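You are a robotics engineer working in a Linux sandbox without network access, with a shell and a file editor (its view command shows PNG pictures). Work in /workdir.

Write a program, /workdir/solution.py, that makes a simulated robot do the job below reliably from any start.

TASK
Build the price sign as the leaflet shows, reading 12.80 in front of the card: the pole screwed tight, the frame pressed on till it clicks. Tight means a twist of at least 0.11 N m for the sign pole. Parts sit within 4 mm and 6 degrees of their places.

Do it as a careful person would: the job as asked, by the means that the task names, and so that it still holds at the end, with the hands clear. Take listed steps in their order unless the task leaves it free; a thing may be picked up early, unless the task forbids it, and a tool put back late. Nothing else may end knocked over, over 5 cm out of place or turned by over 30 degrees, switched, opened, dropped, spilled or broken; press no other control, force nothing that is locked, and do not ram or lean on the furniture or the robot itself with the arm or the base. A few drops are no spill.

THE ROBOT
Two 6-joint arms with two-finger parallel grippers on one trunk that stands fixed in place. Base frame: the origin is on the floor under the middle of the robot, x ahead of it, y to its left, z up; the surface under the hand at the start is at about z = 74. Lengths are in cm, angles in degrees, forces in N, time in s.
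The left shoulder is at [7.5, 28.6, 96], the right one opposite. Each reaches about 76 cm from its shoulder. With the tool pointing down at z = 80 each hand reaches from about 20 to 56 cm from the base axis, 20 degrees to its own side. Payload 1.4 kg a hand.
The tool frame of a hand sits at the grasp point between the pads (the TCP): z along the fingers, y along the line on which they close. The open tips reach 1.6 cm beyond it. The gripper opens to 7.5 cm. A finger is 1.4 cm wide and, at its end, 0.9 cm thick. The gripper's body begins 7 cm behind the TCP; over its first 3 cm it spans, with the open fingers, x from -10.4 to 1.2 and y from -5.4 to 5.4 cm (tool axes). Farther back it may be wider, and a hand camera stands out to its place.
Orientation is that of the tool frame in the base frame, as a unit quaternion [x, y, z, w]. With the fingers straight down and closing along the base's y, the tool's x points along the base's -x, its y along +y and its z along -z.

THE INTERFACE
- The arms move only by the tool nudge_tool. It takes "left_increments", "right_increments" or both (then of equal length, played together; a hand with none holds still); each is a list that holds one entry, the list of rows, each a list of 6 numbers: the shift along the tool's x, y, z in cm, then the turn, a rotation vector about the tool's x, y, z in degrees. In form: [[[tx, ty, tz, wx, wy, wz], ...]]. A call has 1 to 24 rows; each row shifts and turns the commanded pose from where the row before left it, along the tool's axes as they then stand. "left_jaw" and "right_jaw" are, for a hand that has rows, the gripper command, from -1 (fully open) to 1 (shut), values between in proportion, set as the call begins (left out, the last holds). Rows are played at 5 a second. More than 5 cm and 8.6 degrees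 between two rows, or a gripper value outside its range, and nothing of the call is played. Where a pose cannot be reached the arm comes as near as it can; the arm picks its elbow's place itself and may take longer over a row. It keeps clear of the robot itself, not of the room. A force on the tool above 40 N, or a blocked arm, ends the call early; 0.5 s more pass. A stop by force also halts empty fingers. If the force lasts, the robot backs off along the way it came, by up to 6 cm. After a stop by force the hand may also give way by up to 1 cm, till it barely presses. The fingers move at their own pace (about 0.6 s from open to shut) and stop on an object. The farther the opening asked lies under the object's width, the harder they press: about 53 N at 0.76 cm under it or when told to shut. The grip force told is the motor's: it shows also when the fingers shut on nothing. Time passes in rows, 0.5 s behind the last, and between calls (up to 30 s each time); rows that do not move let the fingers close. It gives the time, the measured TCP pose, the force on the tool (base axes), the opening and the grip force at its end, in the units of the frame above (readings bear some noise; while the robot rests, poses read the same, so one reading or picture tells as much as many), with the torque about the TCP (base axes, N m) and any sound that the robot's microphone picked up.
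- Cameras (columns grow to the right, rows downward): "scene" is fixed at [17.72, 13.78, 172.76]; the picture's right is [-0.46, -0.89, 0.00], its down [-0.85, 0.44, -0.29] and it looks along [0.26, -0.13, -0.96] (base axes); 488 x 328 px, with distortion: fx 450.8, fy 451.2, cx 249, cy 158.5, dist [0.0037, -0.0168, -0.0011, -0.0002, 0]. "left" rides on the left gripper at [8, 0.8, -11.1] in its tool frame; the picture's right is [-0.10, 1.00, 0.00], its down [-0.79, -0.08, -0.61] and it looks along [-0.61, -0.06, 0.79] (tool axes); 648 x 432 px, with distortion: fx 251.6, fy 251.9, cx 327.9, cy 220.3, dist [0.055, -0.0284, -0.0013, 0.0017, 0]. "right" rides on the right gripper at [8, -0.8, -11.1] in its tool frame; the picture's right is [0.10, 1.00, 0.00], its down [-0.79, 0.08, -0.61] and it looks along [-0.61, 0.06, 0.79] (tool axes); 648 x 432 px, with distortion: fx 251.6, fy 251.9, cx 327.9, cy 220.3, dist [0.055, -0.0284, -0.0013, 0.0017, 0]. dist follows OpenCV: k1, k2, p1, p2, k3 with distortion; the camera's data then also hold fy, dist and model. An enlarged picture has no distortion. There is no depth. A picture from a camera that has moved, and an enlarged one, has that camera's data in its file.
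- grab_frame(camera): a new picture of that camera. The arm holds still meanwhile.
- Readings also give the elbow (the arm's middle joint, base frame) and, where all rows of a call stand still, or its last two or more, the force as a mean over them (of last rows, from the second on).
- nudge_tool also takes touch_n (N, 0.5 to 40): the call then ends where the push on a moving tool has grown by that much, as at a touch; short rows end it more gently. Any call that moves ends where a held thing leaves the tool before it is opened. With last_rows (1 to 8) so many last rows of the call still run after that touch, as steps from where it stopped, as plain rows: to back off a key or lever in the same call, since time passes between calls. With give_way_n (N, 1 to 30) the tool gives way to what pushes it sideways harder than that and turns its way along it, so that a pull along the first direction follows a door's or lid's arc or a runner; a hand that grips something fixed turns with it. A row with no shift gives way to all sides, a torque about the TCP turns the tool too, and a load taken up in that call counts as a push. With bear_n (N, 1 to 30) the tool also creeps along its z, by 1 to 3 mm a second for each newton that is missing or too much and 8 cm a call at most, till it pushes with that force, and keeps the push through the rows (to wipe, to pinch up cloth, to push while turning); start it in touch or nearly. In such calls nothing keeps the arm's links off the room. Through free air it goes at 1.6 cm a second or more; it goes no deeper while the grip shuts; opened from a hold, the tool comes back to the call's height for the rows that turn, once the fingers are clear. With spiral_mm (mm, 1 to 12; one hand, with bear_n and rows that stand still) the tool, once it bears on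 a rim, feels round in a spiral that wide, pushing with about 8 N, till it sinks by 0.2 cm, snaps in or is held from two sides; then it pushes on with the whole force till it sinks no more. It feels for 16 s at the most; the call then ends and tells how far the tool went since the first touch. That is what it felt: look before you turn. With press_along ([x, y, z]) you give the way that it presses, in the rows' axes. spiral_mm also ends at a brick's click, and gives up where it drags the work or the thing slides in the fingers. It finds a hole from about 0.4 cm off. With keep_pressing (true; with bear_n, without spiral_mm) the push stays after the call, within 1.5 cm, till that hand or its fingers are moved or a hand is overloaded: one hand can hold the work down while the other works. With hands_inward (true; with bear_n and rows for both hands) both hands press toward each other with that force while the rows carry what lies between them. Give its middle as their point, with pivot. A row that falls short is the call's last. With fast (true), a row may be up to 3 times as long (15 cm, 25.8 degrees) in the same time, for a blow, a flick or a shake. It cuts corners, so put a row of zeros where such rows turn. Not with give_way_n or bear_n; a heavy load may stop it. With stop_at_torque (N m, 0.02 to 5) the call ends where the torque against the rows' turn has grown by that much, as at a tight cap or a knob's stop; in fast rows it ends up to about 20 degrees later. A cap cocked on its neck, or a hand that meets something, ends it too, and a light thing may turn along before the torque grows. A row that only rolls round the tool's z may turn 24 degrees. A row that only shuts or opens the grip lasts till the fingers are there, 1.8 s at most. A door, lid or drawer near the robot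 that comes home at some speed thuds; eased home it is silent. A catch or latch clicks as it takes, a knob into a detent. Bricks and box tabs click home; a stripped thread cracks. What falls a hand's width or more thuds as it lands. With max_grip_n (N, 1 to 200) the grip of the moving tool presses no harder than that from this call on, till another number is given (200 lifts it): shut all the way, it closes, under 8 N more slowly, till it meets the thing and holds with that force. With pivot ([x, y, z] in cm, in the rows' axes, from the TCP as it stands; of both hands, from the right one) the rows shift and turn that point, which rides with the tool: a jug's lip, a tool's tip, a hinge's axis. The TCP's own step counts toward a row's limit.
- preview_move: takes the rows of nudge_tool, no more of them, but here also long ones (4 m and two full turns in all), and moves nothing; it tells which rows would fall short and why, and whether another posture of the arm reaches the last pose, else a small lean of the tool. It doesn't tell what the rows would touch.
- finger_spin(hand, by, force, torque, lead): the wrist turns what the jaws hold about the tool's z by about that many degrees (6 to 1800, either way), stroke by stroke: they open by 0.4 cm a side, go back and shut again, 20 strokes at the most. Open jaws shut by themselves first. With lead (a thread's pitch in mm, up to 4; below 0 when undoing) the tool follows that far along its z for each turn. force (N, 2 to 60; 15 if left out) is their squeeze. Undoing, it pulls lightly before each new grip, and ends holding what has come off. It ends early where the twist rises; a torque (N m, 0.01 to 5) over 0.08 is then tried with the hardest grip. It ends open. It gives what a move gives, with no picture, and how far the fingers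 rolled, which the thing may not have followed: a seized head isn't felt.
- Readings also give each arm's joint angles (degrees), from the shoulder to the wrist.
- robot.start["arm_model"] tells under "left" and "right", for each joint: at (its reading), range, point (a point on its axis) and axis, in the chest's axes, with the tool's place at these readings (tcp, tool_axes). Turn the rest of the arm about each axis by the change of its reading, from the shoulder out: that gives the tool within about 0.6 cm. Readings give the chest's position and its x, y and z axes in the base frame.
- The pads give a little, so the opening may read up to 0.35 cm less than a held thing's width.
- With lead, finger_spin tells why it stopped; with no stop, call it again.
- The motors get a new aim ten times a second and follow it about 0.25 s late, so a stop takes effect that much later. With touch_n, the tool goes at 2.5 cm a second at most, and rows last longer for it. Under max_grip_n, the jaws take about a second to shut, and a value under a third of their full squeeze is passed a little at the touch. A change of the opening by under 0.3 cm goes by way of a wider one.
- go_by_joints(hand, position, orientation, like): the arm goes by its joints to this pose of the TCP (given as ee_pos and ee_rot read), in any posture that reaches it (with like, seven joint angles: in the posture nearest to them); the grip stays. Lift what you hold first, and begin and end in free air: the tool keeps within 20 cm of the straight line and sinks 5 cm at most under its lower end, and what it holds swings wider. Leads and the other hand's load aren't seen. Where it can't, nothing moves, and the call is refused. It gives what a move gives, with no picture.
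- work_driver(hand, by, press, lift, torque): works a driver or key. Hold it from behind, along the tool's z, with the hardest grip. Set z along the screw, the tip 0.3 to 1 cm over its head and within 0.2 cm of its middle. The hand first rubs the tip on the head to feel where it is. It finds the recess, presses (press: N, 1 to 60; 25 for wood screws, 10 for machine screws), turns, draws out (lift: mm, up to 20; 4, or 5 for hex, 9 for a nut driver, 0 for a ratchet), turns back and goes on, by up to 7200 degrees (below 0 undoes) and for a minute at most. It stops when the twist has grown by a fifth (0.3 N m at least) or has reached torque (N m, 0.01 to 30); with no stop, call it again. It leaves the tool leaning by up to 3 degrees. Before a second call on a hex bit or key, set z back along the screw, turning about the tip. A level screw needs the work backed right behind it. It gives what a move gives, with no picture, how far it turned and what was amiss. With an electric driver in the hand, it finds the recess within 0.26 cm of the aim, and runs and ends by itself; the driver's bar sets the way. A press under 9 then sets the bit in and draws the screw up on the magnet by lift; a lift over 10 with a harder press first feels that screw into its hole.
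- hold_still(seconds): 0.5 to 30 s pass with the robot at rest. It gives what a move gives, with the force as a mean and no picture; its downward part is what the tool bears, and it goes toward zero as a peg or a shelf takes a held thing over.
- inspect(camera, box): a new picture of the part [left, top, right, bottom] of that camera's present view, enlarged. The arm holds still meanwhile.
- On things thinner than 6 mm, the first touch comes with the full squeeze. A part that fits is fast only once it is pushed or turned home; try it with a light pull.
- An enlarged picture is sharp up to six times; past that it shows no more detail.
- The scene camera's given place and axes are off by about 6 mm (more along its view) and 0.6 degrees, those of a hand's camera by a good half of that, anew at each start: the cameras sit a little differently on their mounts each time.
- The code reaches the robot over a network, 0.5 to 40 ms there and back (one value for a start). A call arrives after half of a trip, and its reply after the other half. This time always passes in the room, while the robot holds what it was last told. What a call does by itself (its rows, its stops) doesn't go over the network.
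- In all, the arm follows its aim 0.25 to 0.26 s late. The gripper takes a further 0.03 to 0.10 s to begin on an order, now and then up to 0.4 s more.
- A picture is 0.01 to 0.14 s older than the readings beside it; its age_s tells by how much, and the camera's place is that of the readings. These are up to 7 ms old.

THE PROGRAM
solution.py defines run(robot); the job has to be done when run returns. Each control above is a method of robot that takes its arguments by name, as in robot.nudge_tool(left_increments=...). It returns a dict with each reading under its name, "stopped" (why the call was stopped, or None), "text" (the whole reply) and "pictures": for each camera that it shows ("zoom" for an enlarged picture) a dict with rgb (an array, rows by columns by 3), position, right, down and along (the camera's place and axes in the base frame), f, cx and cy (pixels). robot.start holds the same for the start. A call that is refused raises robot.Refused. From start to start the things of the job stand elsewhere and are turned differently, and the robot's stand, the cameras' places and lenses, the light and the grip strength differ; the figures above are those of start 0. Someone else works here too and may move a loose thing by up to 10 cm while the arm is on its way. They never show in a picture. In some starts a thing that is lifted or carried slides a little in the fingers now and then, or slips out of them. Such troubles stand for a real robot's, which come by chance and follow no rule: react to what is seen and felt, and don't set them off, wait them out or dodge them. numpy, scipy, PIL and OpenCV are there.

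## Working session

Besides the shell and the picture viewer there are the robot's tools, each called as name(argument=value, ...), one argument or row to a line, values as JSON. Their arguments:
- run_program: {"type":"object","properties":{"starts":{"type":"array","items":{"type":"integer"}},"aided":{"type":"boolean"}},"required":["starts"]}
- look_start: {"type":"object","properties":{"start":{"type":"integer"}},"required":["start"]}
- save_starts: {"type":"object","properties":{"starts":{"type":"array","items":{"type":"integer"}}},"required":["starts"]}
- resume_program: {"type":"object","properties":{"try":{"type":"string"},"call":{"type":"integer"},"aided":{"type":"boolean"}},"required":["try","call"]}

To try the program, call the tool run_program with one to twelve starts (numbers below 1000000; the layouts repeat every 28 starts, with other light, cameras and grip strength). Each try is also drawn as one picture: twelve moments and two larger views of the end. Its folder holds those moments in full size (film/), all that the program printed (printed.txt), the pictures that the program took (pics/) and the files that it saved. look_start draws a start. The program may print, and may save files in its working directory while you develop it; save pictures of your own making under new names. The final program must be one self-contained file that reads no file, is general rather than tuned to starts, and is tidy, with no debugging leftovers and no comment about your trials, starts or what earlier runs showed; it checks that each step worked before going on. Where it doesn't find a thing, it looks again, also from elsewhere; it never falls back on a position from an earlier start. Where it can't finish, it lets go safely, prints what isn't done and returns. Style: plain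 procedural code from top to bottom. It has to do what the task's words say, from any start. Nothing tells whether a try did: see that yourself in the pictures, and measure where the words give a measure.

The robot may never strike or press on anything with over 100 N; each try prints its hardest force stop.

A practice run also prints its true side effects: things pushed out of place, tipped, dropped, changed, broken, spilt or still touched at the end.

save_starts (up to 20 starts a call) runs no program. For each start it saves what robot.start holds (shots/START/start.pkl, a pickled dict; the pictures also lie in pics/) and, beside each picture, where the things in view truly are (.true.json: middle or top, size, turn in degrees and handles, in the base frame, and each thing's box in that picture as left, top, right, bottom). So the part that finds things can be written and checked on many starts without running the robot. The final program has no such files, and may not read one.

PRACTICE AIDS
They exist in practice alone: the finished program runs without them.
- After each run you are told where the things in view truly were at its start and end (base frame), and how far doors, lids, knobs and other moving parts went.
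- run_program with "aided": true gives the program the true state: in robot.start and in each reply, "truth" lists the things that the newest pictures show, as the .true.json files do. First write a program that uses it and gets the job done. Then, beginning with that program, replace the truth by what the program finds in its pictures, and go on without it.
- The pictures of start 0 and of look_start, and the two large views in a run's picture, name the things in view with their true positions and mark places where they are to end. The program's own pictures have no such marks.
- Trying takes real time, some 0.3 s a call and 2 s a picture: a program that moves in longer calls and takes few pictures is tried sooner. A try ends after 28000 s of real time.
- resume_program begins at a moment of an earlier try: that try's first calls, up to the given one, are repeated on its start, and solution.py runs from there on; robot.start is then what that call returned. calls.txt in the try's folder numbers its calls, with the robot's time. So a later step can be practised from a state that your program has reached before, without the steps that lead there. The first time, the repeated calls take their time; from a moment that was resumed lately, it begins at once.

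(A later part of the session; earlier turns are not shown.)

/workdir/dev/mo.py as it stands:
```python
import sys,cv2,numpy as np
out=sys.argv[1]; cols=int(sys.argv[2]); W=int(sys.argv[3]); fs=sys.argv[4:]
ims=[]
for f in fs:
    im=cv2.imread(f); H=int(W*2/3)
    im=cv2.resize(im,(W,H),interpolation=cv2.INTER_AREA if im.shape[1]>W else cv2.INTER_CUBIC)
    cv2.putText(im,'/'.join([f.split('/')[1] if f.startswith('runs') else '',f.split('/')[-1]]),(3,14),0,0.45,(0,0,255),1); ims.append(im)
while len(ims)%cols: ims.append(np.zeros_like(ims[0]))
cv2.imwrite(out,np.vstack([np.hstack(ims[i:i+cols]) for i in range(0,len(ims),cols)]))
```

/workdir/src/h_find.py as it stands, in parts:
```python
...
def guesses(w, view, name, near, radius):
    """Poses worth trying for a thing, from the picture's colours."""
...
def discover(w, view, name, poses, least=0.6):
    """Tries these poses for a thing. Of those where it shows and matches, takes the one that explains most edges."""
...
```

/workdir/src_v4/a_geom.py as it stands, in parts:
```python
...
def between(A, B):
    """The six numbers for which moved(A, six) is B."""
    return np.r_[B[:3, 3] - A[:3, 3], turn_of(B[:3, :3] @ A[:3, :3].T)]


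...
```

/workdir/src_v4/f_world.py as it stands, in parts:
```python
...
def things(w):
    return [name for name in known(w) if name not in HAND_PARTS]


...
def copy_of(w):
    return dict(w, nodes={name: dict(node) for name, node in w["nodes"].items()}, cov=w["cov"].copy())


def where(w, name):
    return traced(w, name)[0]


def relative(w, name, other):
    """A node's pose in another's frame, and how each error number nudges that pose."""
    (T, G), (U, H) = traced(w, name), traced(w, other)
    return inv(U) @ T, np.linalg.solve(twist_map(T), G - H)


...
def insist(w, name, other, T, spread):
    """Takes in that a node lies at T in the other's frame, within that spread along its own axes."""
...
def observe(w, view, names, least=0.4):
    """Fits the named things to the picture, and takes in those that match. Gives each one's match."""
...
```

run_program(
  starts=[73,80,86,90,91,92,93,94],
)

```text
start 73: the program ran to its end; ended at 45 s after 38 calls; force stops 0; side effects: none; picture: runs/035_start73/film.png
truly, at the start (base frame, cm): number one tile middle [32.1, -28.6, 77.6], turned -100.0 degrees; number two tile middle [24.6, -29.9, 77.6], turned -100.0 degrees; number eight tile middle [27.4, -14.5, 77.6], turned -100.0 degrees; number zero tile middle [34.0, -18.4, 77.6], turned -100.0 degrees; rice wine card middle [43.3, -26.2, 80.5], turned -82.0 degrees; sign pole middle [23.7, 19.9, 80.4], turned -76.0 degrees; number frame middle [34.5, 23.7, 78.2], turned 151.0 degrees; number nine tile middle [33.1, -23.5, 77.6], turned -100.0 degrees; sign foot middle [33.1, 0.5, 75.6], turned -90.0 degrees; number five tile middle [25.5, -24.8, 77.6], turned -100.0 degrees; number three tile middle [26.4, -19.6, 77.6],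 turned -100.0 degrees; tile holder middle [29.5, -22.8, 75.0], turned -100.0 degrees; card holder middle [43.4, -26.2, 75.2], turned -82.0 degrees; peg board middle [28.6, 21.1, 75.2], turned -76.0 degrees; display hook middle [24.4, -50.1, 78.7], turned -90.0 degrees; leaflet middle [61.7, 8.6, 87.3], turned -90.0 degrees
truly, at the end (base frame, cm): number one tile middle [32.1, -28.6, 77.6], turned -100.0 degrees; number two tile middle [24.6, -29.9, 77.6], turned -100.0 degrees; number eight tile middle [27.4, -14.5, 77.6], turned -100.0 degrees; number zero tile middle [34.0, -18.4, 77.6], turned -100.0 degrees; rice wine card middle [43.3, -26.2, 80.5], turned -82.0 degrees; sign pole middle [23.7, 19.9, 80.4], turned -76.0 degrees; number frame middle [34.5, 23.7, 78.2], turned 151.0 degrees; number three tile middle [26.4, -19.6, 77.6], turned -100.0 degrees; number nine tile middle [33.1, -23.5, 77.6], turned -100.0 degrees; sign foot middle [33.1, 0.5, 75.6], turned -90.0 degrees; number five tile middle [25.5, -24.8, 77.6], turned -100.0 degrees; tile holder middle [29.5, -22.8, 75.0], turned -100.0 degrees; peg board middle [28.6, 21.1, 75.2], turned -76.0 degrees; card holder middle [43.4, -26.2, 75.2], turned -82.0 degrees; leaflet middle [61.7, 8.6, 87.3], turned -90.0 degrees; folded t-shirt middle [19.0, 62.0, 77.1], turned -89.0 degrees

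start 80: the program ran to its end; ended at 53 s after 44 calls; force stops 0; side effects: none; picture: runs/035_start80/film.png
truly, at the start (base frame, cm): number one tile middle [31.5, -21.0, 77.6], turned -85.0 degrees; number two tile middle [24.5, -24.2, 77.6], turned -85.0 degrees; number eight tile middle [23.2, -8.7, 77.6], turned -85.0 degrees; number zero tile middle [30.6, -10.7, 77.6], turned -85.0 degrees; rice wine card middle [41.6, -16.5, 80.5], turned -97.0 degrees; sign pole middle [21.8, 24.0, 80.4], turned -88.0 degrees; number frame middle [33.6, 25.9, 78.2], turned -52.0 degrees; number nine tile middle [31.0, -15.9, 77.6], turned -85.0 degrees; number three tile middle [23.6, -13.9, 77.6], turned -85.0 degrees; number five tile middle [24.1, -19.0, 77.6], turned -85.0 degrees; tile holder middle [27.4, -16.2, 75.0], turned -85.0 degrees; sign foot middle [33.1, 5.5, 75.6], turned -90.0 degrees; card holder middle [41.7, -16.5, 75.2], turned -97.0 degrees; peg board middle [26.8, 24.3, 75.2], turned -88.0 degrees; leaflet middle [59.7, 12.8, 87.3], turned -96.0 degrees; display hook middle [24.4, -45.1, 78.7], turned -90.0 degrees
truly, at the end (base frame, cm): number one tile middle [31.5, -21.0, 77.6], turned -85.0 degrees; number two tile middle [24.5, -24.2, 77.6], turned -85.0 degrees; number eight tile middle [23.2, -8.7, 77.6], turned -85.0 degrees; number zero tile middle [30.6, -10.7, 77.6], turned -85.0 degrees; rice wine card middle [41.6, -16.5, 80.5], turned -97.0 degrees; sign pole middle [21.8, 24.0, 80.4], turned -88.0 degrees; number frame middle [33.6, 25.9, 78.2], turned -52.0 degrees; number nine tile middle [31.0, -15.9, 77.6], turned -85.0 degrees; number three tile middle [23.6, -13.9, 77.6], turned -85.0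 degrees; sign foot middle [33.1, 5.5, 75.6], turned -90.0 degrees; tile holder middle [27.4, -16.2, 75.0], turned -85.0 degrees; number five tile middle [24.1, -19.0, 77.6], turned -85.0 degrees; card holder middle [41.7, -16.5, 75.2], turned -97.0 degrees; peg board middle [26.8, 24.3, 75.2], turned -88.0 degrees; leaflet middle [59.7, 12.8, 87.3], turned -96.0 degrees; folded t-shirt middle [19.0, 67.0, 77.1], turned -89.0 degrees

start 86: the program ran to its end; ended at 105 s after 83 calls; force stops 0; side effects: none; picture: runs/035_start86/film.png
truly, at the start (base frame, cm): number one tile middle [38.9, -19.2, 77.6], turned -75.0 degrees; number two tile middle [32.6, -23.6, 77.6], turned -75.0 degrees; number eight tile middle [28.6, -8.5, 77.6], turned -75.0 degrees; number zero tile middle [36.2, -9.1, 77.6], turned -75.0 degrees; rice wine card middle [50.9, -8.3, 80.5], turned -87.0 degrees; sign pole middle [29.3, 27.3, 80.4], turned -78.0 degrees; number frame middle [43.3, 29.9, 76.6], turned 135.0 degrees; number three tile middle [29.9, -13.5, 77.6], turned -75.0 degrees; number five tile middle [31.3, -18.5, 77.6], turned -75.0 degrees; number nine tile middle [37.6, -14.2, 77.6], turned -75.0 degrees; tile holder middle [34.1, -15.1, 75.0], turned -75.0 degrees; card holder middle [51.0, -8.3, 75.2], turned -87.0 degrees; peg board middle [34.2, 28.4, 75.2], turned -78.0 degrees; display hook middle [29.4, -40.1, 78.7], turned -90.0 degrees; folded t-shirt middle [24.0, 72.0, 77.1], turned -89.0 degrees; folded t-shirt middle [25.0, 72.4, 75.0], turned -91.0 degrees
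truly, at the end (base frame, cm): number eight tile middle [28.6, -8.5, 77.6], turned -75.0 degrees; number zero tile middle [36.2, -9.1, 77.6], turned -75.0 degrees; rice wine card middle [50.9, -8.3, 80.5], turned -87.0 degrees; sign pole middle [29.3, 27.3, 80.4], turned -78.0 degrees; number frame middle [43.3, 29.9, 76.6], turned 135.0 degrees; sign foot middle [38.1, 10.5, 75.6], turned -90.0 degrees; number nine tile middle [37.6, -14.2, 77.6], turned -75.0 degrees; number three tile middle [29.9, -13.5, 77.6], turned -75.0 degrees; card holder middle [51.0, -8.3, 75.2], turned -87.0 degrees; tile holder middle [34.1, -15.1, 75.0], turned -75.0 degrees; number five tile middle [31.3, -18.5, 77.6], turned -75.0 degrees; peg board middle [34.2, 28.4, 75.2], turned -78.0 degrees; leaflet middle [66.0, 17.6, 87.3], turned -88.0 degrees; folded t-shirt middle [24.0, 72.0, 77.1], turned -89.0 degrees; folded t-shirt middle [25.0, 72.4, 75.0], turned -91.0 degrees; yellow t-shirt middle [50.7, 72.2, 76.2]

start 90: the program ran to its end; ended at 48 s after 41 calls; force stops 0; side effects: none; picture: runs/035_start90/film.png
truly, at the start (base frame, cm): number one tile middle [53.3, -18.8, 77.6], turned -94.0 degrees; number two tile middle [45.9, -20.8, 77.6], turned -94.0 degrees; number eight tile middle [47.1, -5.2, 77.6], turned -94.0 degrees; number zero tile middle [54.1, -8.4, 77.6], turned -94.0 degrees; rice wine card middle [62.7, -12.8, 80.5], turned -84.0 degrees; sign pole middle [41.8, 24.7, 80.4], turned -103.0 degrees; number frame middle [57.4, 20.4, 76.4], turned -170.0 degrees; peg board middle [46.7, 23.6, 75.2], turned -103.0 degrees; display hook middle [44.4, -45.1, 78.7], turned -90.0 degrees; display hook middle [44.4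, -50.5, 78.7], turned -90.0 degrees; sign foot middle [53.1, 5.5, 75.6], turned -90.0 degrees; display hook middle [44.4, -55.9, 78.7], turned -90.0 degrees; hook holder middle [46.4, -50.5, 76.8], turned -90.0 degrees; chalk box middle [42.6, -68.5, 79.3], turned -95.0 degrees; number three tile middle [46.7, -10.4, 77.6], turned -94.0 degrees; number five tile middle [46.3, -15.6, 77.6], turned -94.0 degrees
truly, at the end (base frame, cm): number one tile middle [53.3, -18.8, 77.6], turned -94.0 degrees; number two tile middle [45.9, -20.8, 77.6], turned -94.0 degrees; number eight tile middle [47.1, -5.2, 77.6], turned -94.0 degrees; number zero tile middle [54.1, -8.4, 77.6], turned -94.0 degrees; rice wine card middle [62.7, -12.8, 80.5], turned -84.0 degrees; sign pole middle [41.8, 24.7, 80.4], turned -103.0 degrees; number frame middle [57.4, 20.4, 76.4], turned -170.0 degrees; number three tile middle [46.7, -10.4, 77.6], turned -94.0 degrees; number nine tile middle [53.7, -13.6, 77.6], turned -94.0 degrees; number five tile middle [46.3, -15.6, 77.6], turned -94.0 degrees; tile holder middle [50.1, -13.3, 75.0], turned -94.0 degrees; card holder middle [62.8, -12.7, 75.2], turned -84.0 degrees; sign foot middle [53.1, 5.5, 75.6], turned -90.0 degrees; peg board middle [46.7, 23.6, 75.2], turned -103.0 degrees; leaflet middle [78.2, 10.6, 87.3], turned -91.0 degrees; folded t-shirt middle [39.0, 67.0, 77.1], turned -89.0 degrees

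start 91: the program ran to its end; ended at 47 s after 38 calls; force stops 0; side effects: none; picture: runs/035_start91/film.png
truly, at the start (base frame, cm): number one tile middle [47.3, -31.1, 77.6], turned -109.0 degrees; number two tile middle [39.6, -31.2, 77.6], turned -109.0 degrees; number eight tile middle [44.6, -16.5, 77.6], turned -109.0 degrees; number zero tile middle [50.6, -21.2, 77.6], turned -109.0 degrees; rice wine card middle [60.4, -15.7, 80.5], turned -85.0 degrees; sign pole middle [38.7, 18.4, 80.4], turned -92.0 degrees; number frame middle [51.2, 17.9, 78.2], turned -10.0 degrees; number five tile middle [41.3, -26.3, 77.6], turned -109.0 degrees; number three tile middle [43.0, -21.4, 77.6], turned -109.0 degrees; number nine tile middle [48.9, -26.2, 77.6], turned -109.0 degrees; tile holder middle [45.5, -25.0, 75.0], turned -109.0 degrees; folded t-shirt middle [34.0, 62.0, 77.1], turned -89.0 degrees; folded t-shirt middle [35.0, 62.4, 75.0], turned -91.0 degrees; display hook middle [39.4, -50.1, 78.7], turned -90.0 degrees; peg board middle [43.7, 18.3, 75.2], turned -92.0 degrees; sign foot middle [48.1, 0.5, 75.6], turned -90.0 degrees
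truly, at the end (base frame, cm): number one tile middle [47.3, -31.1, 77.6], turned -109.0 degrees; number two tile middle [39.6, -31.2, 77.6], turned -109.0 degrees; number eight tile middle [44.6, -16.5, 77.6], turned -109.0 degrees; number zero tile middle [50.6, -21.2, 77.6], turned -109.0 degrees; rice wine card middle [60.4, -15.7, 80.5], turned -85.0 degrees; sign pole middle [38.7, 18.4, 80.4], turned -92.0 degrees; number frame middle [51.2, 17.9, 78.2], turned -10.0 degrees; number three tile middle [43.0, -21.4, 77.6], turned -109.0 degrees; number five tile middle [41.3, -26.3, 77.6], turned -109.0 degrees; tile holder middle [45.5, -25.0, 75.0], turned -109.0 degrees; sign foot middle [48.1, 0.5, 75.6], turned -90.0 degrees; card holder middle [60.5, -15.7, 75.2], turned -85.0 degrees; peg board middle [43.7, 18.3, 75.2], turned -92.0 degrees; folded t-shirt middle [34.0, 62.0, 77.1], turned -89.0 degrees; leaflet middle [76.2, 4.2, 87.3], turned -92.0 degrees; folded t-shirt middle [35.0, 62.4, 75.0], turned -91.0 degrees

start 92: the program ran to its end; ended at 43 s after 38 calls; force stops 0; side effects: none; picture: runs/035_start92/film.png
truly, at the start (base frame, cm): number one tile middle [38.8, -30.8, 77.6], turned -98.0 degrees; number two tile middle [31.3, -32.4, 77.6], turned -98.0 degrees; number eight tile middle [33.5, -16.9, 77.6], turned -98.0 degrees; number zero tile middle [40.2, -20.5, 77.6], turned -98.0 degrees; rice wine card middle [49.0, -26.6, 80.5], turned -94.0 degrees; sign pole middle [33.8, 16.9, 80.4], turned -112.0 degrees; number frame middle [45.3, 10.6, 78.2], turned -43.0 degrees; number five tile middle [32.0, -27.2, 77.6], turned -98.0 degrees; number three tile middle [32.7, -22.1, 77.6], turned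 -98.0 degrees; number nine tile middle [39.5, -25.6, 77.6], turned -98.0 degrees; sign foot middle [38.1, -4.5, 75.6], turned -90.0 degrees; tile holder middle [36.0, -25.2, 75.0], turned -98.0 degrees; peg board middle [38.5, 15.0, 75.2], turned -112.0 degrees; card holder middle [49.0, -26.6, 75.2], turned -94.0 degrees; display hook middle [29.4, -55.1, 78.7], turned -90.0 degrees; leaflet middle [66.1, 3.3, 87.3], turned -87.0 degrees
truly, at the end (base frame, cm): number one tile middle [38.8, -30.8, 77.6], turned -98.0 degrees; number two tile middle [31.3, -32.4, 77.6], turned -98.0 degrees; number eight tile middle [33.5, -16.9, 77.6], turned -98.0 degrees; number zero tile middle [40.2, -20.5, 77.6], turned -98.0 degrees; rice wine card middle [49.0, -26.6, 80.5], turned -94.0 degrees; sign pole middle [33.8, 16.9, 80.4], turned -112.0 degrees; number frame middle [45.3, 10.6, 78.2], turned -43.0 degrees; number three tile middle [32.7, -22.1, 77.6], turned -98.0 degrees; number nine tile middle [39.5, -25.6, 77.6], turned -98.0 degrees; number five tile middle [32.0, -27.2, 77.6], turned -98.0 degrees; tile holder middle [36.0, -25.2, 75.0], turned -98.0 degrees; sign foot middle [38.1, -4.5, 75.6], turned -90.0 degrees; card holder middle [49.0, -26.6, 75.2], turned -94.0 degrees; peg board middle [38.5, 15.0, 75.2], turned -112.0 degrees; folded t-shirt middle [24.0, 57.0, 77.1], turned -89.0 degrees; leaflet middle [66.1, 3.3, 87.3], turned -87.0 degrees

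start 93: the program ran to its end; ended at 48 s after 38 calls; force stops 0; side effects: none; picture: runs/035_start93/film.png
truly, at the start (base frame, cm): number one tile middle [38.5, -17.9, 77.6], turned -96.0 degrees; number two tile middle [31.1, -19.6, 77.6], turned -96.0 degrees; number eight tile middle [32.8, -4.1, 77.6], turned -96.0 degrees; number zero tile middle [39.7, -7.5, 77.6], turned -96.0 degrees; rice wine card middle [47.1, -8.2, 80.5], turned -93.0 degrees; sign pole middle [36.4, 31.8, 80.4], turned -104.0 degrees; number frame middle [45.6, 29.5, 78.2], turned -104.0 degrees; display hook middle [29.4, -45.5, 78.7], turned -90.0 degrees; display hook middle [29.4, -40.1, 78.7], turned -90.0 degrees; display hook middle [29.4, -50.9, 78.7], turned -90.0 degrees; hook holder middle [31.4, -45.5, 76.8], turned -90.0 degrees; chalk box middle [27.6, -63.5, 79.3], turned -95.0 degrees; sign foot middle [38.1, 10.5, 75.6], turned -90.0 degrees; number three tile middle [32.2, -9.3, 77.6], turned -96.0 degrees; peg board middle [41.2, 30.6, 75.2], turned -104.0 degrees; paper clip box middle [28.6, -72.5, 78.4], turned -87.0 degrees
truly, at the end (base frame, cm): number one tile middle [38.5, -17.9, 77.6], turned -96.0 degrees; number two tile middle [31.1, -19.6, 77.6], turned -96.0 degrees; number eight tile middle [32.8, -4.1, 77.6], turned -96.0 degrees; number zero tile middle [39.7, -7.5, 77.6], turned -96.0 degrees; rice wine card middle [47.1, -8.2, 80.5], turned -93.0 degrees; sign pole middle [36.4, 31.8, 80.4], turned -104.0 degrees; number frame middle [45.6, 29.5, 78.2], turned -104.0 degrees; number three tile middle [32.2, -9.3, 77.6], turned -96.0 degrees; number nine tile middle [39.1, -12.7, 77.6], turned -96.0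 degrees; sign foot middle [38.1, 10.5, 75.6], turned -90.0 degrees; number five tile middle [31.6, -14.5, 77.6], turned -96.0 degrees; tile holder middle [35.5, -12.3, 75.0], turned -96.0 degrees; card holder middle [47.1, -8.2, 75.2], turned -93.0 degrees; peg board middle [41.2, 30.6, 75.2], turned -104.0 degrees; leaflet middle [63.4, 16.5, 87.3], turned -92.0 degrees; folded t-shirt middle [24.0, 72.0, 77.1], turned -89.0 degrees

start 94: the program ran to its end; ended at 43 s after 38 calls; force stops 0; side effects: none; picture: runs/035_start94/film.png
truly, at the start (base frame, cm): number one tile middle [37.2, -27.8, 77.6], turned -83.0 degrees; number two tile middle [30.3, -31.2, 77.6], turned -83.0 degrees; number eight tile middle [28.5, -15.7, 77.6], turned -83.0 degrees; number zero tile middle [36.0, -17.4, 77.6], turned -83.0 degrees; rice wine card middle [43.6, -25.6, 80.5], turned -89.0 degrees; sign pole middle [33.2, 21.1, 80.4], turned -112.0 degrees; number frame middle [42.0, 17.5, 78.2], turned -112.0 degrees; number nine tile middle [36.6, -22.6, 77.6], turned -83.0 degrees; number five tile middle [29.7, -26.0, 77.6], turned -83.0 degrees; number three tile middle [29.1, -20.9, 77.6], turned -83.0 degrees; sign foot middle [33.1, 0.5, 75.6], turned -90.0 degrees; tile holder middle [33.0, -23.0, 75.0], turned -83.0 degrees; card holder middle [43.6, -25.6, 75.2], turned -89.0 degrees; display hook middle [24.4, -50.1, 78.7], turned -90.0 degrees; peg board middle [37.9, 19.2, 75.2], turned -112.0 degrees; leaflet middle [61.7, -41.5, 87.3], turned -90.0 degrees
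truly, at the end (base frame, cm): number one tile middle [37.2, -27.8, 77.6], turned -83.0 degrees; number two tile middle [30.3, -31.2, 77.6], turned -83.0 degrees; number eight tile middle [28.5, -15.7, 77.6], turned -83.0 degrees; number zero tile middle [36.0, -17.4, 77.6], turned -83.0 degrees; rice wine card middle [43.6, -25.6, 80.5], turned -89.0 degrees; sign pole middle [33.2, 21.1, 80.4], turned -112.0 degrees; number frame middle [42.0, 17.5, 78.2], turned -112.0 degrees; number three tile middle [29.1, -20.9, 77.6], turned -83.0 degrees; number nine tile middle [36.6, -22.6, 77.6], turned -83.0 degrees; sign foot middle [33.1, 0.5, 75.6], turned -90.0 degrees; number five tile middle [29.7, -26.0, 77.6], turned -83.0 degrees; tile holder middle [33.0, -23.0, 75.0], turned -83.0 degrees; card holder middle [43.6, -25.6, 75.2], turned -89.0 degrees; peg board middle [37.9, 19.2, 75.2], turned -112.0 degrees; leaflet middle [59.8, 7.8, 87.3], turned -91.0 degrees; folded t-shirt middle [19.0, 62.0, 77.1], turned -89.0 degrees
```

```bash
cd /workdir; ls dev; cat dev/dbg.py | head -30; ls runs/035_start*/tie*.pkl | wc -l; grep -v "hold_still\|nudge" runs/035_start86/log.txt | cut -c1-170 | head -70
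```

```text
a.png
aid.py
b.png
base0.py
build.sh
bundle.py
c_fit_old.py
cal.pkl
ck.sh
ckdata.py
dbg.py
det.pkl
ed.py
ev.py
glyphs.txt
hooks.py
inject.py
lay.py
lg.sh
lib.py
m1.py
m2.py
m3.py
m4.py
m5.py
m6.py
m7.py
m8.py
m9.py
m_left_0.png
m_left_1.png
m_left_2.png
m_right_0.png
m_right_1.png
m_right_2.png
m_scene_0.png
m_scene_1.png
m_scene_2.png
mo.py
mont.py
ms.py
rect.py
run.py
seg.sh
t1.py
t10.py
t11.py
t12.py
t13.py
t14.py
t2.py
t20.py
t21.py
t22.py
t23.py
t24.py
t25.py
t26.py
t27.py
t28.py
t29.py
t3.py
t30.py
t31.py
t32.py
t33.py
t34.py
t35.py
t36.py
t4.py
t5.py
t6.py
t7.py
t8.py
t9.py
tie.py
def overlay(view, bodies, used, scale=1, gamma=0.7):
    im=(255*(view['rgb']/255.)**gamma).astype('u1')[:,:,::-1]
    im=cv2.resize(im,None,fx=scale,fy=scale,interpolation=cv2.INTER_CUBIC)
    cols=[(0,255,0),(0,0,255),(255,0,255),(255,128,0),(0,200,255)]
    for k in range(used):
        for u in edges_in_view(view,bodies,k)['uv']:
            cv2.circle(im,tuple(np.rint(((u+.5)*scale-.5)*8).astype(int).tolist()),6,cols[k%5],-1,cv2.LINE_AA,3)
    return im
def contact_sheet(path, ims, cols=2, W=None):
    if W: ims=[cv2.resize(i,None,fx=min(W/i.shape[1],W*0.675/i.shape[0]),fy=min(W/i.shape[1],W*0.675/i.shape[0]),interpolation=cv2.INTER_AREA) for i in ims]
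    h=max(i.shape[0] for i in ims); w=max(i.shape[1] for i in ims)
    ims=[np.pad(i,((0,h-i.shape[0]),(0,w-i.shape[1]),(0,0))) for i in ims]
    while len(ims)%cols: ims.append(np.zeros_like(ims[0]))
    cv2.imwrite(path,np.vstack([np.hstack(ims[i:i+cols]) for i in range(0,len(ims),cols)]))
24
[1 0] obs 1 l f843 lF-1=0.87 lF1=0.92 0.2s
[2 0] obs 2 r f851 rF-1=0.93 rF1=0.87 0.1s
[6 7] obs 3 l f252  0.0s
[6 7] coarse dark 39.0 11.0 -90 0.47
[6 7] try foot 0.72 28 show 0.76 [38.88 10.84 74.  ] -90 [-0. -0.  1.]
[9 11] obs 4 l f252 foot=0.76 0.1s
[12 14] obs 5 l f252 foot=0.81 0.4s
[12 14] coarse dark 42.5 30.0 -52.5 0.82
[12 14] try frame 0.32 -42 show 1.00 [43.27 29.78 75.07] -47 [0.01 0.01 1.  ]
[12 14] try frame 0.37 -25 show 1.00 [43.09 30.12 74.61] 133 [-0.01 -0.02  1.  ]
[12 14] try frame 0.52 18 show 1.00 [46.22 32.62 75.89] -48 [-0.74 -0.67 -0.05]
[12 14] try frame 0.47 2 show 1.00 [40.17 28.32 76.81] 132 [ 0.73  0.66 -0.16]
[12 14] try frame 0.44 -2 show 1.00 [40.99 27.84 75.67] -48 [0.74 0.67 0.07]
[12 14] try frame 0.44 -5 show 1.00 [45.46 32.88 75.07] 132 [-0.71 -0.66  0.23]
[15 18] obs 6 l f252 foot=0.81 0.1s
[15 18] coarse dark 42.5 30.0 -45.0 0.77
[15 18] coarse dark 52.0 23.0 -22.5 0.66
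[15 18] try frame 0.31 -33 show 1.00 [42.67 30.51 74.31] -44 [-0. -0.  1.]
[15 18] try frame 0.35 -24 show 1.00 [42.41 30.67 74.95] 133 [ 0.01 -0.01  1.  ]
[15 18] try frame 0.37 -18 show 1.00 [45.47 33.27 75.51] -47 [-0.73 -0.68  0.06]
[15 18] try frame 0.46 1 show 1.00 [40.64 28.06 76.04] 132 [ 0.74  0.67 -0.04]
[15 18] try frame 0.43 -2 show 1.00 [40.65 28.04 76.05] -48 [ 0.74  0.67 -0.04]
[15 18] try frame 0.60 31 show 1.00 [46.06 32.43 75.47] 134 [-0.71 -0.69  0.12]
[15 18] try frame 0.22 -29 show 1.00 [52.14 23.09 74.53] -24 [ 0. -0.  1.]
[15 18] try frame 0.25 -28 show 1.00 [50.96 23.54 74.17] 156 [-0.  0.  1.]
[15 18] try frame 0.36 -6 show 1.00 [53.9  26.73 75.65] -27 [-0.45 -0.89 -0.04]
[15 18] try frame 0.24 -29 show 1.00 [50.58 19.81 75.86] 160 [ 0.34  0.94 -0.07]
[15 18] try frame 0.26 -26 show 1.00 [51.91 19.47 76.22] -19 [ 0.32  0.95 -0.08]
[15 18] try frame 0.19 -22 show 1.00 [53.02 26.35 75.49] 159 [-0.35 -0.94  0.03]
[18 23] obs 7 l f252  0.1s
[18 23] coarse dark 45.0 30.0 -52.5 0.56
[18 23] coarse dark 55.0 42.0 -7.5 0.54
[18 23] coarse dark 60.5 20.0 -37.5 0.52
[18 23] try frame 0.31 -44 show 0.80 [44.36 30.02 73.93] -48 [-0.   -0.01  1.  ]
[18 23] try frame 0.36 -27 show 0.77 [44.24 29.9  75.17] 132 [-0.03 -0.03  1.  ]
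[18 23] try frame 0.63 43 show 0.66 [47.18 32.4  75.91] -48 [-0.74 -0.67 -0.05]
[18 23] try frame 0.72 35 show 0.82 [41.96 27.73 75.69] 132 [0.74 0.67 0.07]
[18 23] try frame 0.62 28 show 0.83 [41.97 27.72 75.68] -48 [0.74 0.67 0.07]
[18 23] try frame 0.65 52 show 0.66 [47.17 32.39 75.95] 133 [-0.74 -0.68 -0.04]
[18 23] try frame 0.32 -33 show 0.99 [55.66 41.75 74.24] -0 [-0.    0.01  1.  ]
[18 23] try frame 0.32 -29 show 0.89 [55.63 41.78 74.66] 180 [-0. -0.  1.]
[18 23] try frame 0.42 -7 show 0.98 [54.68 46.21 75.45] -2 [-0.04 -0.99  0.09]
[18 23] try frame 0.49 4 show 1.00 [55.43 38.57 76.13] 178 [ 0.03  0.99 -0.12]
[18 23] try frame 0.40 -7 show 1.00 [54.88 38.51 76.06] -2 [ 0.04  0.99 -0.12]
[18 23] try frame 0.43 -5 show 0.98 [54.91 46.32 75.36] 176 [-0.07 -0.99  0.1 ]
[18 23] try frame 0.24 -50 show 1.00 [60.5  20.11 75.31] -31 [-0.01  0.01  1.  ]
[18 23] try frame 0.23 -47 show 1.00 [61.21 19.76 74.55] 149 [-0. -0.  1.]
[18 23] try frame 0.27 -36 show 1.00 [63.49 23.34 76.41] -37 [-0.59 -0.78 -0.19]
[18 23] try frame 0.18 -30 show 1.00 [58.25 17.52 75.58] 144 [0.59 0.81 0.02]
[18 23] try frame 0.25 -26 show 1.00 [59.93 16.22 75.66] -34 [0.56 0.82 0.06]
[18 23] try frame 0.25 -44 show 1.00 [63.17 23.57 76.39] 142 [-0.6  -0.77 -0.22]
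[21 29] obs 8 l f252 foot=0.81 frame=0.43 0.1s
[21 29] REFIT frame 0.43 0.45 [ 0.18 -0.03 -0.24 -1.26 -3.66 -2.01]
[21 29] try frame 0.38 -21 show 1.00 [44.39 29.83 73.74] 132 [-0.02  0.    1.  ]
[21 29] try frame 0.31 -46 show 1.00 [44.2  29.58 74.8 ] -48 [0.02 0.02 1.  ]
[21 29] try frame 0.62 24 show 1.00 [42.01 27.39 76.75] 133 [ 0.72  0.67 -0.18]
[21 29] try frame 0.49 12 show 1.00 [47.6  32.43 75.69] -49 [-0.75 -0.66 -0.09]
[21 29] try frame 0.60 48 show 1.00 [46.9  32.02 75.8 ] 133 [-0.71 -0.68  0.2 ]
[21 29] try frame 0.56 18 show 1.00 [42.   27.39 76.74] -47 [ 0.72  0.68 -0.16]
[21 29] try frame 0.29 -40 show 0.96 [46.84 26.66 74.98] 132 [-0.01 -0.02  1.  ]
[21 29] try frame 0.27 -51 show 0.96 [46.76 26.73 75.01] -48 [0.02 0.01 1.  ]
[21 29] try frame 0.43 -3 show 1.00 [44.06 25.06 76.75] 132 [ 0.73  0.66 -0.15]
[21 29] try frame 0.47 4 show 1.00 [49.73 30.04 75.86] -48 [-0.74 -0.66 -0.1 ]
[21 29] try frame 0.41 -11 show 0.99 [50.38 29.49 75.53] 132 [-0.74 -0.66 -0.09]
[21 29] try frame 0.43 -4 show 1.00 [43.54 25.69 76.6 ] -48 [ 0.73  0.66 -0.16]
[21 29] try frame 0.30 -58 show 0.98 [41.66 32.33 75.31] 132 [-0.03 -0.02  1.  ]
[21 29] try frame 0.25 -82 show 0.97 [41.53 32.57 74.76] -48 [0.02 0.02 1.  ]
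[21 29] try frame 0.39 -10 show 0.97 [39.05 30.73 76.73] 132 [ 0.73  0.66 -0.19]
[21 29] try frame 0.36 -30 show 1.00 [44.97 34.26 75.42] -47 [-0.71 -0.67  0.23]
[21 29] try frame 0.32 -47 show 0.99 [44.83 35.62 75.5 ] 132 [-0.74 -0.67 -0.09]
```

```bash
cd /workdir; python3 dev/mo.py dev/a.png 2 648 runs/035_start86/o005.jpg runs/035_start86/o007.jpg runs/035_start86/o008.jpg runs/035_start86/o009.jpg; grep -v "hold_still\|nudge\|try \|coarse" runs/035_start86/log.txt | cut -c1-170 | head -50
```

```text
[1 0] obs 1 l f843 lF-1=0.87 lF1=0.92 0.2s
[2 0] obs 2 r f851 rF-1=0.93 rF1=0.87 0.1s
[6 7] obs 3 l f252  0.0s
[9 11] obs 4 l f252 foot=0.76 0.1s
[12 14] obs 5 l f252 foot=0.81 0.4s
[15 18] obs 6 l f252 foot=0.81 0.1s
[18 23] obs 7 l f252  0.1s
[21 29] obs 8 l f252 foot=0.81 frame=0.43 0.1s
[21 29] REFIT frame 0.43 0.45 [ 0.18 -0.03 -0.24 -1.26 -3.66 -2.01]
[24 34] obs 9 l f252 foot=0.82 frame=0.60 0.3s
[24 34] REFIT frame 0.60 0.60 [ 0.18  0.03 -0.05 -0.08  0.06 -0.22]
[28 38] obs 10 l f252 foot=0.81 frame=0.56 0.2s
[28 38] REFIT frame 0.56 0.57 [-0.23 -0.03  0.06  0.03 -0.03 -0.19]
[31 41] obs 11 l f252 foot=0.83 0.1s
[34 45] obs 12 l f252 foot=0.82 frame=0.59 0.1s
[34 45] REFIT frame 0.59 0.60 [ 0.    0.03 -0.02 -0.1  -0.05 -0.03]
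[37 50] obs 13 l f252 foot=0.81 frame=0.58 0.2s
[37 50] REFIT frame 0.58 0.58 [-0.11  0.04  0.    0.1   0.03  0.16]
[41 53] obs 14 l f252 foot=0.79 frame=0.58 0.2s
[41 53] REFIT frame 0.58 0.59 [ 0.07 -0.1   0.01 -0.02 -0.01 -0.4 ]
[44 56] obs 15 l f252 foot=0.68 0.1s
[47 60] obs 16 l f252 foot=0.81 frame=0.59 0.2s
[47 60] REFIT frame 0.59 0.59 [-0.06  0.04  0.05 -0.17 -0.17  0.26]
[50 64] obs 17 l f252 foot=0.81 frame=0.59 0.1s
[50 64] REFIT frame 0.59 0.59 [-0.04  0.01  0.    0.01  0.01 -0.03]
[54 68] obs 18 l f252 foot=0.81 frame=0.56 0.2s
[54 68] REFIT frame 0.56 0.57 [ 0.01 -0.05 -0.   -0.01  0.01 -0.31]
[57 72] obs 19 l f252  0.0s
[60 77] obs 20 l f252 foot=0.81 frame=0.61 0.2s
[63 81] obs 21 l f252 foot=0.81 frame=0.58 0.1s
[63 81] REFIT frame 0.58 0.58 [-0.01 -0.01  0.   -0.01 -0.   -0.05]
[67 85] obs 22 l f252 foot=0.74 frame=0.62 0.2s
[70 88] obs 23 l f252 foot=0.83 frame=0.63 0.1s
[73 91] obs 24 l f252 foot=0.76 frame=0.62 board=0.73 pole=0.72 0.2s
```

View /workdir/dev/a.png

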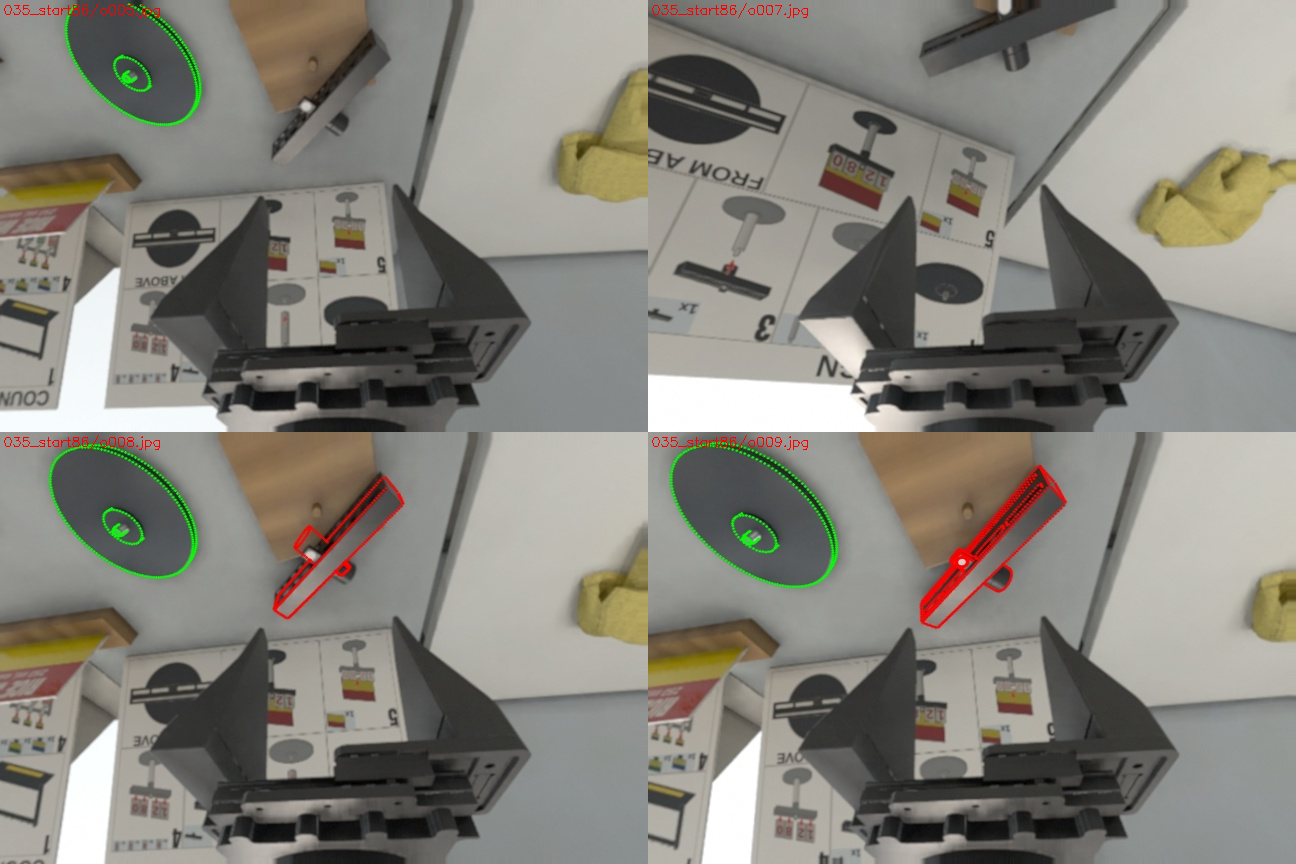

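```bash
cd /workdir; grep "^\[25 " runs/035_start86/log.txt | cut -c1-150 | head; cat > dev/t40.py <<'E'
exec(open('/workdir/dev/lib.py').read())
def say(*a): pass
_observe=observe
for d in sorted(glob.glob('/workdir/runs/035_start*')):
    for k in (1,2,3):
        w,view,_=pickle.load(open(d+'/tie%d.pkl'%k,'rb'))
        t=time.time()
        cam0=where(w,'right camera')
        direct=copy_of(w); m0=observe(direct,view,things(direct))
        other=copy_of(w); other['nodes']['foot']['lost']=True
        g=guesses(w,view,'foot',where(w,'foot')[:2,3],12)
        ok=discover(other,view,'foot',g)
        print(d[-2:],k,'direct',' '.join('%s=%.2f'%x for x in m0.items()),between(cam0,where(direct,'right camera')),'| guess',[(T[:2,3]-where(w,'foot')[:2,3]) for T in g],ok)
        if ok:
            tr=copy_of(w); insist(tr,'foot','right camera',relative(other,'foot','right camera')[0],(0.4,0.4,0.4,2,2,90))
            m=observe(tr,view,things(tr))
            print('     tied  ',' '.join('%s=%.2f'%x for x in m.items()),between(cam0,where(tr,'right camera')),'%.1fs'%(time.time()-t))
E
python3 dev/t40.py
```

```text
[25 34] try frame 0.33 -60 show 1.00 [44.2  29.73 73.67] 132 [ 0.01 -0.01  1.  ]
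[25 34] try frame 0.30 -84 show 0.99 [43.68 28.89 71.99] -49 [0.   0.03 1.  ]
[25 34] try frame 0.54 22 show 1.00 [42.13 27.41 76.19] 132 [ 0.74  0.67 -0.1 ]
[25 34] try frame 0.55 48 show 1.00 [47.58 32.19 76.63] -47 [-0.72 -0.65 -0.26]
[25 34] try frame 0.64 106 show 1.00 [46.69 31.97 76.01] 134 [-0.7  -0.69  0.17]
[25 34] try frame 0.46 3 show 1.00 [42.17 27.41 76.13] -48 [ 0.74  0.67 -0.1 ]
73 1 direct foot=0.81 frame=0.72 board=0.82 pole=0.61 [ 0.53 -0.95  0.17 -4.4  -2.09  4.72] | guess [array([-1.03,  2.64])] True
     tied   foot=0.81 frame=0.71 board=0.82 pole=0.60 [ 0.67 -1.    0.13 -4.16 -2.12  4.67] 1.1s
73 2 direct foot=0.78 frame=0.80 board=0.84 pole=0.55 [ 0.06 -1.   -0.21 -4.88 -1.87  4.65] | guess [array([-1.03,  2.64])] True
     tied   foot=0.79 frame=0.80 board=0.83 pole=0.55 [ 0.17 -1.01 -0.17 -4.76 -1.96  4.56] 1.1s
73 3 direct foot=0.83 frame=0.35 board=0.58 [ 0.08 -0.86 -0.19 -2.58 -1.85  1.34] | guess [array([-1.03,  2.64])] True
     tied   foot=0.83 frame=0.32 board=0.52 [ 0.16 -0.85 -0.14 -2.57 -1.65  1.12] 0.9s
80 1 direct foot=0.83 frame=0.25 board=0.67 pole=0.36 [-0.77  0.1  -0.23 -3.45 -1.21  0.29] | guess [array([0.58, 1.72])] True
     tied   foot=0.83 frame=0.84 board=0.88 pole=0.72 [ 0.63 -0.37  0.25 -3.48  0.98  2.78] 0.9s
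80 2 direct foot=0.80 frame=0.85 board=0.86 pole=0.73 [ 0.34 -0.15  0.36 -4.31  1.11  2.8 ] | guess [array([0.58, 1.72])] True
     tied   foot=0.81 frame=0.85 board=0.86 pole=0.73 [ 0.39 -0.23  0.36 -4.23  1.08  2.79] 0.9s
80 3 direct foot=0.87 frame=0.83 board=0.87 [ 0.52  0.2   0.41 -3.67  0.67  3.09] | guess [array([0.58, 1.72])] True
     tied   foot=0.87 frame=0.83 board=0.86 [ 0.55  0.1   0.3  -3.48  0.62  3.07] 0.7s
86 1 direct foot=0.79 frame=0.75 board=0.83 pole=0.60 [-0.16  0.46 -0.02  0.23 -1.99 -0.73] | guess [array([-1.37, -0.95])] True
     tied   foot=0.79 frame=0.75 board=0.82 pole=0.60 [-0.16  0.47  0.05  0.17 -1.96 -0.73] 0.7s
86 2 direct foot=0.75 frame=0.71 board=0.84 pole=0.56 [-0.01  0.75 -0.04 -0.14 -1.86 -0.6 ] | guess [array([-1.87, -0.45])] True
     tied   foot=0.75 frame=0.71 board=0.84 pole=0.55 [ 0.01  0.72 -0.04 -0.11 -1.85 -0.58] 0.8s
86 3 direct foot=0.79 frame=0.76 board=0.84 [ 0.11  0.56  0.35 -0.05 -1.68 -0.24] | guess [array([-1.37, -0.95])] True
     tied   foot=0.79 frame=0.76 board=0.84 [ 0.12  0.54  0.36 -0.04 -1.65 -0.22] 0.6s
90 1 direct foot=0.84 frame=0.89 board=0.89 pole=0.75 [-0.13 -0.57  0.21 -0.97  0.06 -2.2 ] | guess [array([-0.84,  1.24])] True
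     tied   foot=0.84 frame=0.89 board=0.89 pole=0.75 [-0.16 -0.59  0.19 -0.93  0.04 -2.17] 0.6s
90 2 direct foot=0.86 frame=0.90 board=0.89 pole=0.44 [ 0.33 -0.49  0.11 -1.   -0.11 -2.01] | guess [array([-0.84,  1.24])] True
     tied   foot=0.86 frame=0.90 board=0.89 pole=0.44 [ 0.29 -0.51  0.07 -0.96 -0.17 -2.  ] 0.6s
90 3 direct foot=0.86 frame=0.91 board=0.90 pole=0.76 [-0.16 -0.83  0.22 -1.04  0.54 -1.91] | guess [array([-0.34,  1.24])] True
     tied   foot=0.86 frame=0.91 board=0.90 pole=0.76 [-0.19 -0.84  0.22 -1.04  0.5  -1.9 ] 0.6s
91 1 direct foot=0.80 frame=0.83 board=0.88 pole=0.74 [-0.06 -0.69  0.11  0.37 -1.55 -2.11] | guess [array([-1.83,  0.52])] True
     tied   foot=0.80 frame=0.83 board=0.88 pole=0.74 [-0.08 -0.7   0.14  0.33 -1.52 -2.11] 0.8s
91 2 direct foot=0.86 frame=0.83 board=0.90 pole=0.65 [ 0.24 -0.38  0.25  0.4  -1.19 -1.96] | guess [array([-1.83,  0.52])] True
     tied   foot=0.86 frame=0.83 board=0.89 pole=0.65 [ 0.21 -0.4   0.24  0.4  -1.21 -1.95] 0.8s
91 3 direct foot=0.83 frame=0.76 board=0.89 pole=0.73 [-0.1  -0.98  0.3   0.17 -0.82 -1.82] | guess [array([-1.33,  0.02])] True
     tied   foot=0.83 frame=0.75 board=0.89 pole=0.73 [-0.14 -0.98  0.37  0.1  -0.82 -1.83] 0.7s
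92 1 direct foot=0.82 frame=0.84 board=0.89 pole=0.68 [-0.2  -1.46  0.24  0.24  0.05 -3.73] | guess [array([-1.  ,  1.84])] True
     tied   foot=0.82 frame=0.85 board=0.90 pole=0.68 [-0.27 -1.47  0.25  0.2   0.06 -3.69] 0.9s
92 2 direct foot=0.79 frame=0.85 board=0.90 pole=0.67 [ 0.26 -1.28  0.2   0.09 -0.24 -3.89] | guess [array([-1.5 ,  2.34])] True
     tied   foot=0.80 frame=0.85 board=0.90 pole=0.68 [ 0.17 -1.31  0.18  0.09 -0.27 -3.83] 0.8s
92 3 direct foot=0.82 frame=0.83 board=0.90 [-0.41 -1.91  0.18  0.29  0.2  -3.36] | guess [array([-1.  ,  1.84])] True
     tied   foot=0.82 frame=0.83 board=0.90 [-0.46 -1.89  0.22  0.18  0.22 -3.31] 0.8s
93 1 direct foot=0.82 frame=0.78 board=0.89 pole=0.46 [-0.42 -0.21  0.03 -3.26 -0.69 -1.58] | guess [array([-0.59,  2.42])] True
     tied   foot=0.82 frame=0.78 board=0.89 pole=0.46 [-0.46 -0.27 -0.   -3.14 -0.75 -1.6 ] 0.7s
93 2 direct foot=0.80 frame=0.78 board=0.90 pole=0.74 [-0.31  0.1  -0.35 -3.61 -1.16 -1.75] | guess [array([-0.59,  2.42])] True
     tied   foot=0.80 frame=0.78 board=0.90 pole=0.74 [-0.32  0.03 -0.37 -3.48 -1.18 -1.78] 0.8s
93 3 direct foot=0.84 frame=0.71 board=0.90 pole=0.72 [-0.37 -0.29  0.38 -3.5  -0.07 -1.44] | guess [array([-0.09,  2.42])] True
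     tied   foot=0.84 frame=0.70 board=0.90 pole=0.71 [-0.41 -0.34  0.26 -3.31 -0.11 -1.48] 0.6s
94 1 direct foot=0.82 frame=0.71 board=0.89 pole=0.43 [-0.55 -0.77  0.33 -0.86  1.08 -0.02] | guess [array([0.84, 0.78])] True
     tied   foot=0.82 frame=0.71 board=0.88 [-0.58 -0.81  0.26 -0.77  0.97 -0.  ] 0.6s
94 2 direct foot=0.82 frame=0.76 board=0.82 pole=0.65 [-0.58 -0.55  0.37 -1.29  0.91 -0.37] | guess [array([0.84, 1.28])] True
     tied   foot=0.82 frame=0.76 board=0.82 pole=0.64 [-0.6  -0.58  0.32 -1.2   0.85 -0.35] 0.8s
94 3 direct foot=0.84 frame=0.71 board=0.90 pole=0.60 [-0.5  -0.73  0.35 -0.88  1.1   0.01] | guess [array([0.84, 0.78])] True
     tied   foot=0.84 frame=0.71 board=0.90 pole=0.60 [-0.52 -0.75  0.29 -0.8   1.04  0.01] 0.7s
```

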